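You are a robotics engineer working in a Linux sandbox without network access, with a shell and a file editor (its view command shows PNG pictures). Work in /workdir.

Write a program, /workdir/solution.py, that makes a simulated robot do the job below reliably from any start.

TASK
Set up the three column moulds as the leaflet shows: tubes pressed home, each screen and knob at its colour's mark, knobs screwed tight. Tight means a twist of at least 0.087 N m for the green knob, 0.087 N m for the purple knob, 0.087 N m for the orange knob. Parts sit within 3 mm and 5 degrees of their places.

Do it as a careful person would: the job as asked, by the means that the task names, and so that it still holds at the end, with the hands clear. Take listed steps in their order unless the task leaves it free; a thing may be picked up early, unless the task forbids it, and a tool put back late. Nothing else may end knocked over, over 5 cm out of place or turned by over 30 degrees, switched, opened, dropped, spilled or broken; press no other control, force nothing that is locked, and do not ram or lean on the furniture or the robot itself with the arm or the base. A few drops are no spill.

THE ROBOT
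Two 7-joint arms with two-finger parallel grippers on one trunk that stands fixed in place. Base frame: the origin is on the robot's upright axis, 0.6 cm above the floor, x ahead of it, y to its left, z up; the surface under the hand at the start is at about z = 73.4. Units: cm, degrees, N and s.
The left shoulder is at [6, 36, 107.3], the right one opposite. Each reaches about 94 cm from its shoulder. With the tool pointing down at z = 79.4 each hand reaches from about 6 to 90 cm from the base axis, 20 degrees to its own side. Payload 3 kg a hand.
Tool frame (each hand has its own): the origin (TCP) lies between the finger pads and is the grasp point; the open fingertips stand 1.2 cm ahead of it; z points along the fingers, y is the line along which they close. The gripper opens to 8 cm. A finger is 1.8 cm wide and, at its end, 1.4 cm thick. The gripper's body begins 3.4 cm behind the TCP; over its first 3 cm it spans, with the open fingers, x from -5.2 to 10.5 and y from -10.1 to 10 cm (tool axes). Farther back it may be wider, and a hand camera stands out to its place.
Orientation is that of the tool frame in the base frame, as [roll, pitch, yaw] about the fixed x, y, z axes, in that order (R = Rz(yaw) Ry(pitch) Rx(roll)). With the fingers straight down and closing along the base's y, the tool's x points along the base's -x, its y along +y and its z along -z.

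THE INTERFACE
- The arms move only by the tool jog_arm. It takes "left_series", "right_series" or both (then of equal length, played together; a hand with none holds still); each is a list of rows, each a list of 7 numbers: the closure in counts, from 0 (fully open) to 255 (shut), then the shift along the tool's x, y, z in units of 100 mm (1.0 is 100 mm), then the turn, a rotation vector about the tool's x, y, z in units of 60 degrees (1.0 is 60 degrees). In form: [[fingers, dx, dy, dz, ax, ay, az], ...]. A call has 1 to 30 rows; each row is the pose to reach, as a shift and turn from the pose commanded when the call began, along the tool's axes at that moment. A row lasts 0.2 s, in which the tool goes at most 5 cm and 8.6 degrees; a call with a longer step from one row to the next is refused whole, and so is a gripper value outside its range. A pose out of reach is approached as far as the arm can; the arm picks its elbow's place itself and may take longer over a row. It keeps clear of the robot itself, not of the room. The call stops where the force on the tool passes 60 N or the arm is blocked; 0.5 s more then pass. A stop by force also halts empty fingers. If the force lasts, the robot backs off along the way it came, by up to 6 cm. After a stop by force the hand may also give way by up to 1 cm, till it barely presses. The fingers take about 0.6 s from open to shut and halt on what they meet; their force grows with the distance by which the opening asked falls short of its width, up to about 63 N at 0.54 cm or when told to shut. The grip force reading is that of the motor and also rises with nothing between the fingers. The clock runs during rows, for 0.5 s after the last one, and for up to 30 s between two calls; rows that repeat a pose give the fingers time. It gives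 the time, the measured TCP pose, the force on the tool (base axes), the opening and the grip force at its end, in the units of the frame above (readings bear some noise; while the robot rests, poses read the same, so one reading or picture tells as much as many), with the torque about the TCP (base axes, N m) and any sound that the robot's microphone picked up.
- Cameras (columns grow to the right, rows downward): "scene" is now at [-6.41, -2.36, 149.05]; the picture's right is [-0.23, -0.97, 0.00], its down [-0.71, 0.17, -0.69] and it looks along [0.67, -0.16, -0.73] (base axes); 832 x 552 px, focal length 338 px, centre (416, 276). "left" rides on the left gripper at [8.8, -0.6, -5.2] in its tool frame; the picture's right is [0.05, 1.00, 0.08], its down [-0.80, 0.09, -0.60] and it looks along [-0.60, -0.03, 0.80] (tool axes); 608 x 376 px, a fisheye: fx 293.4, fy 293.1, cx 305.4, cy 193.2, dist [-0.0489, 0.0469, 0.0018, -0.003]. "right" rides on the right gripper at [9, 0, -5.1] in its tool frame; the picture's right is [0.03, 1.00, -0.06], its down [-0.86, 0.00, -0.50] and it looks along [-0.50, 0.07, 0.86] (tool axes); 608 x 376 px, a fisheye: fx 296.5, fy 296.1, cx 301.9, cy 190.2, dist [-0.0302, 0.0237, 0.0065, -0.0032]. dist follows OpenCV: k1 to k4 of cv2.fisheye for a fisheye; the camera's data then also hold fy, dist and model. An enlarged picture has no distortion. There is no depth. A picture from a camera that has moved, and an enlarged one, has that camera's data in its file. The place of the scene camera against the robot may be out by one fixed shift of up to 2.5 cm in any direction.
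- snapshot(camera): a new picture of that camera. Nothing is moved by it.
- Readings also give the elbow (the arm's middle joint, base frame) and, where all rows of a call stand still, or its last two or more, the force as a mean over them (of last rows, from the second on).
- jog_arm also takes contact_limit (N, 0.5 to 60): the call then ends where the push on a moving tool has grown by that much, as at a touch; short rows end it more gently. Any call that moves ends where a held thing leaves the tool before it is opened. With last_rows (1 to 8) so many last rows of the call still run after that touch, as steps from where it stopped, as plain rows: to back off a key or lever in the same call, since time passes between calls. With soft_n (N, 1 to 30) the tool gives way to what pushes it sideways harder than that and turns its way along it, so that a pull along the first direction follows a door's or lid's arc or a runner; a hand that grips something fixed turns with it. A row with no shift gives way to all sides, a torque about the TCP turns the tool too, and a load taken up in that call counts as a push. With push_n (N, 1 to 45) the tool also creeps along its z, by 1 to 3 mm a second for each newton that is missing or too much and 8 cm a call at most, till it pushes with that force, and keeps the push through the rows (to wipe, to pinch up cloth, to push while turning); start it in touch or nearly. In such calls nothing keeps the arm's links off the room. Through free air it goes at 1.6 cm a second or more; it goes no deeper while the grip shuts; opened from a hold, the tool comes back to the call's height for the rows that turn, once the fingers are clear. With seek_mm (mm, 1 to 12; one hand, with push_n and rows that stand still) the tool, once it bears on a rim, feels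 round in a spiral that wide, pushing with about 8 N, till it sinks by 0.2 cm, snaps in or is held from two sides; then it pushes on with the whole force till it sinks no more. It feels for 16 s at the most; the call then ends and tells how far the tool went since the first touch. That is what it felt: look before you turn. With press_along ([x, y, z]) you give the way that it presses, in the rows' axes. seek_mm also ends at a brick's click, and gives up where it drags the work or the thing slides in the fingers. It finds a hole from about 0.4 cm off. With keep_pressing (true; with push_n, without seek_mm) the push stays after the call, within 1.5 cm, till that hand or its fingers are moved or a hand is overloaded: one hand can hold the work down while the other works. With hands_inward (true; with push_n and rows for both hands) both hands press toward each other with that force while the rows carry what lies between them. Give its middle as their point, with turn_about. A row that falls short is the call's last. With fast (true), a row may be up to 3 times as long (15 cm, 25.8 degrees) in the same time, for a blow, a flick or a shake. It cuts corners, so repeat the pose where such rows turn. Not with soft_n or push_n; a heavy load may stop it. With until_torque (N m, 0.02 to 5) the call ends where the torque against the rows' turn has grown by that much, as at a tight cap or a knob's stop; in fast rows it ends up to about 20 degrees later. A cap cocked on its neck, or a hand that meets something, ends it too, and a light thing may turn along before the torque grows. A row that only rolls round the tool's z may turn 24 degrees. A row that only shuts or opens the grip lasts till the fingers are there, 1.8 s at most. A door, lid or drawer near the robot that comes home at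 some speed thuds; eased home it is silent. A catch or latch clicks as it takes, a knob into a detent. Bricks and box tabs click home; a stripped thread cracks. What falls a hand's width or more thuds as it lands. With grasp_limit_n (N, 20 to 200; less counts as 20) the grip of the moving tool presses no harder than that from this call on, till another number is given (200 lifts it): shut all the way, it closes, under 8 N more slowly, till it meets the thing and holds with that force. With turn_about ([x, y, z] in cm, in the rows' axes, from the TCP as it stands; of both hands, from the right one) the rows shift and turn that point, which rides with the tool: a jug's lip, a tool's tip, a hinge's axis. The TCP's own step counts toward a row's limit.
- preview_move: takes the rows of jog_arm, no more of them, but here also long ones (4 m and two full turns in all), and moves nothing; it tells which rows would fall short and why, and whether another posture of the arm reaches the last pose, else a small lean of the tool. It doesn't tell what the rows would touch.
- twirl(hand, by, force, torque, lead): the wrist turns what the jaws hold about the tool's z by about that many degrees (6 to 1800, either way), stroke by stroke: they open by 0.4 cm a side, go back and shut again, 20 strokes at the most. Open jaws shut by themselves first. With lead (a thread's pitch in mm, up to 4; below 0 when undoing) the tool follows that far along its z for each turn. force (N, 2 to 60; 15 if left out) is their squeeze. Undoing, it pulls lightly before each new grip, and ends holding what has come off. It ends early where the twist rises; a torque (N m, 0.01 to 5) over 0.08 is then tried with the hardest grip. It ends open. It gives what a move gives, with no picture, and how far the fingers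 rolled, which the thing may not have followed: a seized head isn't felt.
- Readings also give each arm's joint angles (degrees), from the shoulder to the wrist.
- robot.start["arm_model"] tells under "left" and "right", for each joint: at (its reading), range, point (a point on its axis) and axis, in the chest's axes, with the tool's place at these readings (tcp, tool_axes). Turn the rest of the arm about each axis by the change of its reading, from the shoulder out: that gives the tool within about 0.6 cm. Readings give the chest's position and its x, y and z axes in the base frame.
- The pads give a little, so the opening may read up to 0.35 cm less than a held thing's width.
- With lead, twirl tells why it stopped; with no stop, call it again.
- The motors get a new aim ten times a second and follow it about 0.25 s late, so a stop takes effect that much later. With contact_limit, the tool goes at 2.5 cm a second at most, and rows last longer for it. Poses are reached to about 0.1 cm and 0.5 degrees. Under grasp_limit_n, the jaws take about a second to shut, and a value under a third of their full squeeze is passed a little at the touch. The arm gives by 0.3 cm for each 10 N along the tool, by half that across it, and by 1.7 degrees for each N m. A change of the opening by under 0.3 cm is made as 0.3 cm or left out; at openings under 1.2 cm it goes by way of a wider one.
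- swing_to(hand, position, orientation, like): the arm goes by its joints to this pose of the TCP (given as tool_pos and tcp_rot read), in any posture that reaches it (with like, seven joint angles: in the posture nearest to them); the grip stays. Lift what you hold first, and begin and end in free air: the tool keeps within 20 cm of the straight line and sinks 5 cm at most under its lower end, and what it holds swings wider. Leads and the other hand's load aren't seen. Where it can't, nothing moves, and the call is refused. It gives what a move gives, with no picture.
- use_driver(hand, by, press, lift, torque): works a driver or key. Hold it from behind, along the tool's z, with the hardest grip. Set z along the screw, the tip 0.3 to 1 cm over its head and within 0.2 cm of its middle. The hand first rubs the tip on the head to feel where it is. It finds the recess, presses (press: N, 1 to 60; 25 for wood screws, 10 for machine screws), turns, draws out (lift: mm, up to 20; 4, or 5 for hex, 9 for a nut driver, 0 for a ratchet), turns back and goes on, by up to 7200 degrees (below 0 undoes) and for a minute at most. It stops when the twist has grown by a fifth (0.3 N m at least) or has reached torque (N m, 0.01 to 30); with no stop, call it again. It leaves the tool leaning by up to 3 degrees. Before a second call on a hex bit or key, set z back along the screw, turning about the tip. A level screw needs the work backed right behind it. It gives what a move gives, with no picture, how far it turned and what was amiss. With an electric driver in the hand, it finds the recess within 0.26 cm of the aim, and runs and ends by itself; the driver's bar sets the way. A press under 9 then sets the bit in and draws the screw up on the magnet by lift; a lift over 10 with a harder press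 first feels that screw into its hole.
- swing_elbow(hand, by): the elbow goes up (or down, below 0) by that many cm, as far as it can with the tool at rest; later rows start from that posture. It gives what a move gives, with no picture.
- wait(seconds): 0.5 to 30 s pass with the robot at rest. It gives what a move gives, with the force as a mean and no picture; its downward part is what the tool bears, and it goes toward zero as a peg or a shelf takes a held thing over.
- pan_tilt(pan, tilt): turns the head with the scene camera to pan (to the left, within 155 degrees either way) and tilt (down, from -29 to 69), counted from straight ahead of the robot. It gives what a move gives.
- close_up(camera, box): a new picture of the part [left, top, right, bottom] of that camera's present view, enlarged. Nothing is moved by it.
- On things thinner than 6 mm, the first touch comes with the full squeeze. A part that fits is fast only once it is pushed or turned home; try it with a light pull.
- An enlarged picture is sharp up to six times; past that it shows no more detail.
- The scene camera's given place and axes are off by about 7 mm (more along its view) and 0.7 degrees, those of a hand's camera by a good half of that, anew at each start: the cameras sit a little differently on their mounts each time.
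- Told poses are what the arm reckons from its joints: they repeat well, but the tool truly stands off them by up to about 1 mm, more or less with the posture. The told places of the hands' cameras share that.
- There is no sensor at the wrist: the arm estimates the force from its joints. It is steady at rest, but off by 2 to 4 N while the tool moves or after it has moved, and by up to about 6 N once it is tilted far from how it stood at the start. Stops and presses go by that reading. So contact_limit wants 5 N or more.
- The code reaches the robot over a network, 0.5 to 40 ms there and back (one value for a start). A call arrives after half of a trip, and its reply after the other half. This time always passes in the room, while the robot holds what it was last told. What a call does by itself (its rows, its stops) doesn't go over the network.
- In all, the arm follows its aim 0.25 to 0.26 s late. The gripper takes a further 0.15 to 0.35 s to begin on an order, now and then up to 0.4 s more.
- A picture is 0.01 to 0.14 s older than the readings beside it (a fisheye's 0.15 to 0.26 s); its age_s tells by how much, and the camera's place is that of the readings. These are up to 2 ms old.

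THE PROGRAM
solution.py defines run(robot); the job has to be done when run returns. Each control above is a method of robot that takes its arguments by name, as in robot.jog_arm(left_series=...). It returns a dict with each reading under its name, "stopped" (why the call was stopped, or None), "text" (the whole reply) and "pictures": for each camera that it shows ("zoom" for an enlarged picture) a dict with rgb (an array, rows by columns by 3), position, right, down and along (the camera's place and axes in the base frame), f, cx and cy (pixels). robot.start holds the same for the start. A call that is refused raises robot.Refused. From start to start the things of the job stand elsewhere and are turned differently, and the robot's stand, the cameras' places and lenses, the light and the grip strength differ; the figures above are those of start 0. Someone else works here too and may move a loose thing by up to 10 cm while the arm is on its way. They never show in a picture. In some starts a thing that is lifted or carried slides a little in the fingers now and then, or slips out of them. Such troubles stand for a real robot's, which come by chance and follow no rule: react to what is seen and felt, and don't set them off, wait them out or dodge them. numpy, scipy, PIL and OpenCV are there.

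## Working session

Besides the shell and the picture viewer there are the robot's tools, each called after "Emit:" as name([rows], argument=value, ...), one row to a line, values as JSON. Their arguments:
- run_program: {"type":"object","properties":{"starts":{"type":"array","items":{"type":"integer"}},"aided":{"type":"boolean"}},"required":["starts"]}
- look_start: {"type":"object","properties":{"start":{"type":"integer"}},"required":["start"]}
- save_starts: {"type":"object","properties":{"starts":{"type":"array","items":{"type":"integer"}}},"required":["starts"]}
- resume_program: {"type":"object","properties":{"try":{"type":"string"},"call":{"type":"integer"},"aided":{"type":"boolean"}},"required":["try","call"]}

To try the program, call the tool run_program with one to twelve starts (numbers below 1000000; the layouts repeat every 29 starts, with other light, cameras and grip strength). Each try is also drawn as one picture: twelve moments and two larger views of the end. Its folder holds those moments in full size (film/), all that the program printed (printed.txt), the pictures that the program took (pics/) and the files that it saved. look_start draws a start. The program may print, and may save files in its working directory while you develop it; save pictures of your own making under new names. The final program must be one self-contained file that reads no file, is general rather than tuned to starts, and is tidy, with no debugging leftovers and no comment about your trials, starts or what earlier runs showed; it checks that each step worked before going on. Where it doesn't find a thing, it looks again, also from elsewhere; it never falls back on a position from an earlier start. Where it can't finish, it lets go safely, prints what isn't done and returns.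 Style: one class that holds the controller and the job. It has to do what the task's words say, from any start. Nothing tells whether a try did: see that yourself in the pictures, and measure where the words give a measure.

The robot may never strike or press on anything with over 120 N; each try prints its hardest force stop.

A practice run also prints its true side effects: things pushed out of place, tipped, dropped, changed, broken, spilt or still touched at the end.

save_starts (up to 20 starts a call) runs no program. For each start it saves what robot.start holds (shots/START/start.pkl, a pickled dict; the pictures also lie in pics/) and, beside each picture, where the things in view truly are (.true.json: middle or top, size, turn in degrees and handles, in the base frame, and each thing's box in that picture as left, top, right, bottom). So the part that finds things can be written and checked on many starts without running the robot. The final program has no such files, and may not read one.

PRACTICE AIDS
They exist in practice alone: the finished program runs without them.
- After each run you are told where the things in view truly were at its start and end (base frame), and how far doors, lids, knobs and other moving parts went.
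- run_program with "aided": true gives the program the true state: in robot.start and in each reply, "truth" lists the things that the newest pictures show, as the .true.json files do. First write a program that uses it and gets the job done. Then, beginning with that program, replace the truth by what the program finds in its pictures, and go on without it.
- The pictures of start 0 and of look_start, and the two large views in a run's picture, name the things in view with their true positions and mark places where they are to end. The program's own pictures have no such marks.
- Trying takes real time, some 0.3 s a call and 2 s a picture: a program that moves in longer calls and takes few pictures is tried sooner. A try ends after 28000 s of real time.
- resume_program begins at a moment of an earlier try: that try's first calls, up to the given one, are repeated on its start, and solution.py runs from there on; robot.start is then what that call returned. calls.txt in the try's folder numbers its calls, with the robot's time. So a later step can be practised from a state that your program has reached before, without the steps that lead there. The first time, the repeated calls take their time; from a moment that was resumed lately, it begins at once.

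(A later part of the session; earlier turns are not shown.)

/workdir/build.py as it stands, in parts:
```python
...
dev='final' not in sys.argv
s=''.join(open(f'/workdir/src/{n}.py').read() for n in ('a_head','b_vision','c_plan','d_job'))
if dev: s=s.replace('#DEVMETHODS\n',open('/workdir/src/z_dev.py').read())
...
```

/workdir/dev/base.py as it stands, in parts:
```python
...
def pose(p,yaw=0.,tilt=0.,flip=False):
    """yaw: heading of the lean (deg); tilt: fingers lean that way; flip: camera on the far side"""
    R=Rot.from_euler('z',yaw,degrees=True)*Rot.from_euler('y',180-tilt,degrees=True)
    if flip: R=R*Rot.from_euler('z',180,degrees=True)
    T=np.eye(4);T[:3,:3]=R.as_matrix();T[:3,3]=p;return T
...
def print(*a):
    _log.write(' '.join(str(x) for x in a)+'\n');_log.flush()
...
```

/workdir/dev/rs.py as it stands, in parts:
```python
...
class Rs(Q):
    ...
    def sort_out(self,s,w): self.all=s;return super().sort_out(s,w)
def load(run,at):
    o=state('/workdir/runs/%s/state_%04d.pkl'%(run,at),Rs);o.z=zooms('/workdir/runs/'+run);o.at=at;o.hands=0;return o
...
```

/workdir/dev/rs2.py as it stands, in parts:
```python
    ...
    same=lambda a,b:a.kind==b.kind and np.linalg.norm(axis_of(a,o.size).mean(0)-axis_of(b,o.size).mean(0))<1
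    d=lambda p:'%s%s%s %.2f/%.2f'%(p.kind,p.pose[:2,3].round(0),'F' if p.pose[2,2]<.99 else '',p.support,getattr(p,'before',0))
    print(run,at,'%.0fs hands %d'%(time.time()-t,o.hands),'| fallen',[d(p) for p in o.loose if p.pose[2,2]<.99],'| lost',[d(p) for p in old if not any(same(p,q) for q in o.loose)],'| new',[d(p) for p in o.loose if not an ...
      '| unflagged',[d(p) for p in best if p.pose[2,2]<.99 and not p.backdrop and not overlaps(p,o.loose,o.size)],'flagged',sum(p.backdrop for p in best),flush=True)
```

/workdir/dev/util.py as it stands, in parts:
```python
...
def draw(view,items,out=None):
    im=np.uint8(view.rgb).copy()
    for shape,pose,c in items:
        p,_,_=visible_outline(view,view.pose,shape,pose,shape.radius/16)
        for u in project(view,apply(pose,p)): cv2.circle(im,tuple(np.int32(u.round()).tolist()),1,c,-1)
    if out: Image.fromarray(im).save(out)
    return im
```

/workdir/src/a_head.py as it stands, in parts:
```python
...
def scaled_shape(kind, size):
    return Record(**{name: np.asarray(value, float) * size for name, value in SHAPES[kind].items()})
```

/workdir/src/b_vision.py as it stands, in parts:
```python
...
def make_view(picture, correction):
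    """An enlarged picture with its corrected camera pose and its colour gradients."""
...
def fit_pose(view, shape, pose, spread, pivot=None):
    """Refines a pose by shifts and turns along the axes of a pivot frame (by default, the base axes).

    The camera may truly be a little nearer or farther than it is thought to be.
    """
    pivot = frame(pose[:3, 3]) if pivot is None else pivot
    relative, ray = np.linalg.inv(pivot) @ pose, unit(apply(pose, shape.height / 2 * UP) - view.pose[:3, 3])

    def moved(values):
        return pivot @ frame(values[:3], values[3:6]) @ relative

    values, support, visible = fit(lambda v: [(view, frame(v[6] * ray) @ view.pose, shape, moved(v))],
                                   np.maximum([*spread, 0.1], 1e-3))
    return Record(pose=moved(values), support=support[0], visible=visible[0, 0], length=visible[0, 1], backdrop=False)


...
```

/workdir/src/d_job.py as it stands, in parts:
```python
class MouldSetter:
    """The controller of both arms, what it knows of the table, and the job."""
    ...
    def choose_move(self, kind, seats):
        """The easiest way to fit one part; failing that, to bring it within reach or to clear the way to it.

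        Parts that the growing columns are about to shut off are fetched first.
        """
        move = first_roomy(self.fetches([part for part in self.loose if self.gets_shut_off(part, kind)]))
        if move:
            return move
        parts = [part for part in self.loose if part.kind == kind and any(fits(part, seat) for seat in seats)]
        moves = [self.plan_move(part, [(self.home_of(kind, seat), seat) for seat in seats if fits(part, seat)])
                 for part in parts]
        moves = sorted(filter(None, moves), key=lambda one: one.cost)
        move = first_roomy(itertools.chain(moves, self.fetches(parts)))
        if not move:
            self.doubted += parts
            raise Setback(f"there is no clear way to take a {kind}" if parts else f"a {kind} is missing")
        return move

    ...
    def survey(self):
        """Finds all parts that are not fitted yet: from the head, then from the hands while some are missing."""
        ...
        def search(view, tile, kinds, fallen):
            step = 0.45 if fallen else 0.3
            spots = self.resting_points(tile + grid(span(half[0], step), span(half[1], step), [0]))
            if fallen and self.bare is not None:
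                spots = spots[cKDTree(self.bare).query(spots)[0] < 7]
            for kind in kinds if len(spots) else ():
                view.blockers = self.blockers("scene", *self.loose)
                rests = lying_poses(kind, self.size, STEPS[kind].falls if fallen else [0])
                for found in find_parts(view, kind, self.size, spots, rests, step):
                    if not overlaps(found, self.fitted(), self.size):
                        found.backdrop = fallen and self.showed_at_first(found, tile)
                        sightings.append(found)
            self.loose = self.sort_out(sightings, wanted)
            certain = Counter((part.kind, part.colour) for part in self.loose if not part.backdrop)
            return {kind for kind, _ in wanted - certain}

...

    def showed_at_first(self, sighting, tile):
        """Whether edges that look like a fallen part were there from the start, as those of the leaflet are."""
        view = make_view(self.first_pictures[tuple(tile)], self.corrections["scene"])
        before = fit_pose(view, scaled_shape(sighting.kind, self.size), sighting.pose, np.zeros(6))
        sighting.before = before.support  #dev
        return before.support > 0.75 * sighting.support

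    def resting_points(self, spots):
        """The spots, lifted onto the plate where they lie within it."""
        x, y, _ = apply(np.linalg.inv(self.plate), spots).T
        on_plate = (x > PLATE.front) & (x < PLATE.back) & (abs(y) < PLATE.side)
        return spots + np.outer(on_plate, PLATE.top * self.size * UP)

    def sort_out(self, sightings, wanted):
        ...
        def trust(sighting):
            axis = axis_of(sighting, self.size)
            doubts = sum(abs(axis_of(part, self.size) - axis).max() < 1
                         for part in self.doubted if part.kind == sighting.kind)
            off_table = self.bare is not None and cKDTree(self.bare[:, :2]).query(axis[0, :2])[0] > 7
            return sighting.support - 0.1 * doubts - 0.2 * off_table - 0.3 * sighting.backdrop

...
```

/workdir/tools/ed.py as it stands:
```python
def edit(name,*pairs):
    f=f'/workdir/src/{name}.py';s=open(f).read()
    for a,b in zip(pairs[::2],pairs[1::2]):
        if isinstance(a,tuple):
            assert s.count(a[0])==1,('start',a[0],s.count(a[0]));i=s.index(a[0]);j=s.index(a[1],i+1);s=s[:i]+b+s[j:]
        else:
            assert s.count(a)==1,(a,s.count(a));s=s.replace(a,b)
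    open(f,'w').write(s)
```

```bash
cd /workdir/dev && grep "SURVEY\|SETBACK\|MOVE" ../runs/028_start40/log.txt | sed -n 5,10p | cut -c1-420; cat > /tmp/q.py <<'EOF'
import sys;sys.path.insert(0,'/workdir/dev')
from rs import *
Rs.log=lambda *a:None
o=load('028_start40',190);o.first_pictures={}
best=[]
def keep(s,w):
    if len(s)>len(best): best[:]=s
    return MouldSetter.sort_out(o,s,w)
o.sort_out=keep
o.survey()
for s in best:
    if 60<s.pose[0,3]<80 and -26<s.pose[1,3]<3: print(s.kind,s.colour,s.pose[:3,3],s.pose[:3,2],'%.2f vis %.2f len %.0f'%(s.support,s.visible,s.length))
ims=[]
for t,p in o.first_pictures.items():
    if -35<t[1]<5:
        v=make_view(p,o.corrections['scene']);im=draw(v,[(scaled_shape(s.kind,o.size),s.pose,(255,0,0)) for s in best if s.kind=='tube' and s.pose[2,2]>.9]);b=np.zeros((552,832,3),np.uint8);b[:im.shape[0],:im.shape[1]]=im[:552,:832];ims.append(b)
Image.fromarray(np.vstack([np.hstack(ims[:2]),np.hstack(ims[2:])])).save('/tmp/m.png')
EOF
python3 /tmp/q.py
```

```text
[111 186] MOVE cup None right -> green cost 2.1 room 0.91 [ 70.44 -44.15  76.36] tilt 6 roll 26 => [79.18 -8.33 77.96] tilt 6 roll -16
[130 217] MOVE tube None right -> green cost 0.3 room 2.22 [62.32 14.87 83.85] tilt 0 roll 15 => [79.18 -8.33 85.91] tilt 0 roll -15
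[161 258] MOVE tube None right -> purple cost 2.5 room 1.87 [73.38 10.98 83.85] tilt 12 roll -17 => [ 79.23 -18.15  85.91] tilt 12 roll -18
[174 280] SETBACK the tube was let go for practice
[190 288] SURVEY missing set() green screen [ 57.1 -52.9] 0.81;  guide [74.1  2.4] 0.90;  guide [ 59.7 -25.7] 0.85;  guide [ 61.8 -14.4] 0.84; green knob [ 69.7 -31.3] 0.85;  tube [91.5 11.6] 0.73;  tube [ 73.6 -14.2] 0.70 FALLEN [-0.01  1.   -0.  ]; purple screen [ 88.2 -48.4] 0.82; purple knob [ 70.9 -14.9] 0.78; orange screen [ 72.3 -51.1] 0.78; orange knob [ 67.6 -64. ] 0.84
[190 288] MOVE tube None right -> table cost 18.7 room 0.05 [73.53 -4.17 77.86] tilt 37 roll -43 => [64.96 10.18 83.85] tilt 56 roll -111
tube None [ 68.46 -20.9   73.79] [ 0. -0.  1.] 0.68 vis 1.00 len 60
knob purple [ 70.89 -14.96  73.83] [-0.  0.  1.] 0.62 vis 1.00 len 25
knob purple [ 70.87 -14.95  73.84] [-0.  0.  1.] 0.78 vis 1.00 len 25
guide None [74.05  2.42 73.83] [-0. -0.  1.] 0.88 vis 1.00 len 54
guide None [ 61.81 -14.38  73.83] [-0. -0.  1.] 0.84 vis 1.00 len 54
guide None [74.06  2.42 73.83] [-0. -0.  1.] 0.90 vis 1.00 len 54
tube None [ 73.6  -13.74  77.85] [-0.  1. -0.] 0.51 vis 1.00 len 60
tube None [ 73.13 -13.83  77.85] [-0.  1. -0.] 0.53 vis 1.00 len 60
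```

View /tmp/m.png

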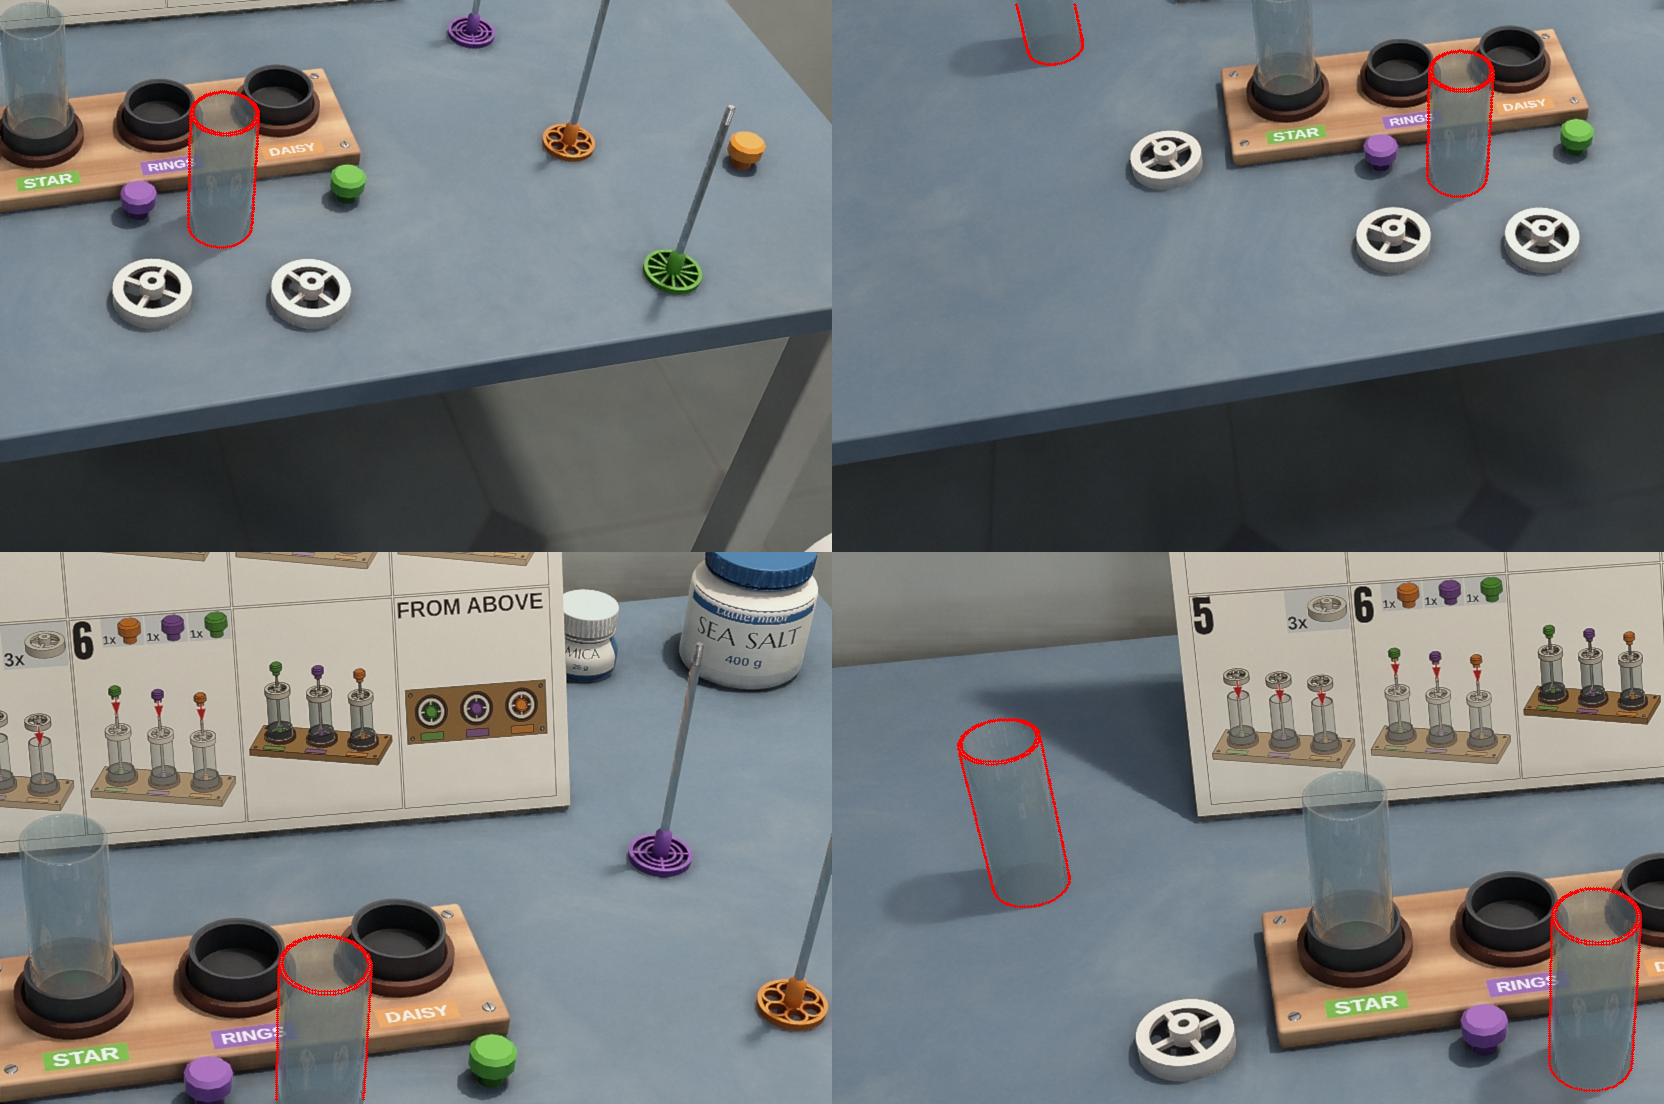

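```bash
cd /workdir && python3 - <<'EOF'
import sys;sys.path.insert(0,'tools')
from ed import edit
edit('b_vision',"backdrop=False)","backdrop=0.0)")
edit('d_job',
"found.backdrop = fallen and self.showed_at_first(found, tile)", "found.backdrop = self.backdrop_of(found, tile) if fallen else 0.0",
"for part in self.loose if not part.backdrop)", "for part in self.loose if part.backdrop < 0.55 * part.support)",
("    def showed_at_first(self", "    def resting_points"),
'''    def backdrop_of(self, sighting, tile):
        """The share of a fallen part's outline that lies on edges which were there from the start."""
        view = make_view(self.first_pictures[tuple(tile)], self.corrections["scene"])
        return fit_pose(view, scaled_shape(sighting.kind, self.size), sighting.pose, np.zeros(6)).support

''',
"0.3 * sighting.backdrop", "0.45 * sighting.backdrop",
"            self.doubted += parts\n", "            self.doubted += [part for part in parts if not part.colour]\n")
s=open('dev/rs2.py').read().replace("getattr(p,'before',0)","getattr(p,'backdrop',0)").replace("not p.backdrop","p.backdrop<.55*p.support").replace("sum(p.backdrop for","sum(p.backdrop>.55*p.support for")
open('dev/rs2.py','w').write(s)
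EOF
python3 build.py; cd dev; (for r in ../runs/0{33,37,49}_*; do echo $(basename $r) $((10#$(ls $r/state_*.pkl | head -1 | grep -o '[0-9]\{4\}.pkl' | cut -c1-4))); done; echo "033_start74 207"; echo "028_start40 190 653") | OMP_NUM_THREADS=1 timeout 560 xargs -P 2 -L 1 python3 rs2.py > /tmp/rs.txt 2>&1; wc -l /tmp/rs.txt; grep -v "hands 0 | fallen \[\] | lost \[\] | new \[\]" /tmp/rs.txt
```

```text
1643 lines
39 /tmp/rs.txt
049_start73 53 6s hands 0 | fallen [] | lost ['tube[ 94. -27.]F 0.75/0.00', 'tube[101. -27.]F 0.74/0.00'] | new ['tube[63. 19.] 0.68/0.00', 'tube[72. 23.] 0.57/0.00'] | unflagged [] flagged 0
033_start74 207 10s hands 0 | fallen ['tube[88. 28.]F 0.72/0.04'] | lost [] | new [] | unflagged [] flagged 7
028_start40 190 11s hands 0 | fallen [] | lost ['tube[ 74. -14.]F 0.70/0.00'] | new ['tube[ 68. -21.] 0.68/0.00'] | unflagged [] flagged 14
028_start40 653 12s hands 0 | fallen ['screen[ 68. -22.]F 0.51/0.09'] | lost [] | new [] | unflagged [] flagged 0
```

```bash
cd /workdir && python3 build.py final && python3 -c "import solution" && awk 'length>120' solution.py | wc -l; grep -n "#dev\|self\.log\|pickle\|open(\|dump\|traceback" solution.py; python3 -m pyflakes solution.py 2>&1 | head -3; cp solution.py bak/solution_050.py; rm -rf bak/src_050; cp -r src bak/src_050; md5sum solution.py; diff bak/solution_036.py solution.py | grep '^>' ; python3 -c "
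S=[131,5003,8191,20011,31416,65537,140002,333333,424242,600001,815005,987654];print([s%29 for s in S])"
```

```text
1573 lines
0
python3.13: No module named pyflakes
210803ba3aecf98e42260280cfbcaa7e  solution.py
>     "knob": Record(seat=18.25, entry=0.4, play=1.2, width=2.7, grips=(2.0, 2.35, 0.8), falls=(64, 180, 90)),
>               ((-5.2, -2.4, -9.5), (0.0, 2.4, -5.0)), ((7.2, -2.7, -8.5), (11.7, 2.7, -3.5)),
> SQUEEZE, LAST_SQUEEZE = 0.6, 1.0
>                   centre=np.array([picture["cx"], picture["cy"]]) - 0.5, fields={}, blockers=[], picture=picture)
>     return Record(pose=moved(values), support=support[0], visible=visible[0, 0], length=visible[0, 1], backdrop=0.0)
> def column_of(seat):
>     """A seat's ring and the parts fitted to it, from the bottom up."""
>     return [seat.ring, *seat.parts.values()]
> 
> 
>         self.fixtures, self.bare, self.first_pictures = np.zeros((1, 3)), None, {}
>         short = self.feel_toward(hand, grasp)
>         if short > 0.4:
>         self.settle(hand, raised(grasp, short if short > 0.25 else 0))
>             places = [np.r_[self.mouth_of(column_of(seat)[-1], view, hand), move.goal[2, 3]]] * 2
>         """Puts a held part on a free spot or, with no way to one, on what is under it."""
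>             for spot, yaw in itertools.product(self.free_spots(part), (0, 60, -60)):
>                 goal = frame(spot + HOVER * UP, yaw * UP) @ frame(-part.pose[:3, 3]) @ tool
>                 if self.way_to(hand, goal) is not None:
>                     self.travel(hand, goal)
>                     break
>             self.feel_toward(hand, raised(self.tool(hand), self.table + 1 - self.tool(hand)[2, 3]))
>         """Opens the fingers, waggles them so that nothing clings to a pad, and goes up."""
>         tool = self.tool(hand)
>         waggle = tool @ frame(turn=np.outer((2.5, 2.5, -2.5, -2.5, 0, 0), tool[2, :3]))
>         self.follow(hand, np.vstack([waggle, straight(tool, raised(tool, HOVER), 1.5)]))
>             self.doubted += [part for part in parts if not part.colour]
>                 obstacles = self.obstacles(part, *(column_of(seat) if seat else ()))
>                              self.obstacles(*column_of(seat)), self.table, 40)
>         parts = self.loose + [part for seat in self.seats for part in column_of(seat)]
>         return np.vstack([self.fixtures] + [self.points_of(part) for part in parts
>         self.seats = [Record(position=ring[:3, 3], ring=Record(kind="ring", pose=frame(ring[:3, 3])), colour=colour,
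>                              parts={}, pressed=False, tight=False, tries=0) for ring, colour in zip(rings, colours)]
>                 for found in find_parts(view, kind, self.size, spots, rests, step):
>                     if not overlaps(found, self.fitted(), self.size):
>                         found.backdrop = self.backdrop_of(found, tile) if fallen else 0.0
>                         sightings.append(found)
>             certain = Counter((part.kind, part.colour) for part in self.loose if part.backdrop < 0.55 * part.support)
>             return {kind for kind, _ in wanted - certain}
>             self.first_pictures.setdefault(tuple(tile), view.picture)
>     def backdrop_of(self, sighting, tile):
>         """The share of a fallen part's outline that lies on edges which were there from the start."""
>         view = make_view(self.first_pictures[tuple(tile)], self.corrections["scene"])
>         return fit_pose(view, scaled_shape(sighting.kind, self.size), sighting.pose, np.zeros(6)).support
> 
>             return sighting.support - 0.1 * doubts - 0.2 * off_table - 0.45 * sighting.backdrop
>         chosen = [part for sort, count in wanted.items()
>                   for part in [one for one in distinct if (one.kind, one.colour) == sort][:count]]
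>         # A sighting that is left over is false, and must not rule out one that it overlaps.
>         false = set(map(id, distinct)) - set(map(id, chosen))
>         return self.sort_out([one for one in sightings if id(one) not in false], wanted) if false else chosen
>             allowed = 1.2 + ARM_GIVE * np.linalg.norm(self.state[f"{hand}_ft_force"])
>             if stopped or np.linalg.norm(self.tool(hand)[:3, 3] - some[-1, :3, 3]) > allowed:
>         self.go_round(hand, goal)
> 
>     def go_round(self, hand, goal):
>         way = self.way_to(hand, goal)
>         if way is None:
>             raise Setback(f"there is no clear way for the {hand} hand")
>         self.follow(hand, way)
>         return route(self.arms[hand], self.tool(hand), goal, max(self.gap(hand), self.openings[hand]),
>             self.go_round(hand, goal)
[15, 15, 13, 1, 9, 26, 19, 7, 1, 20, 18, 1]
```

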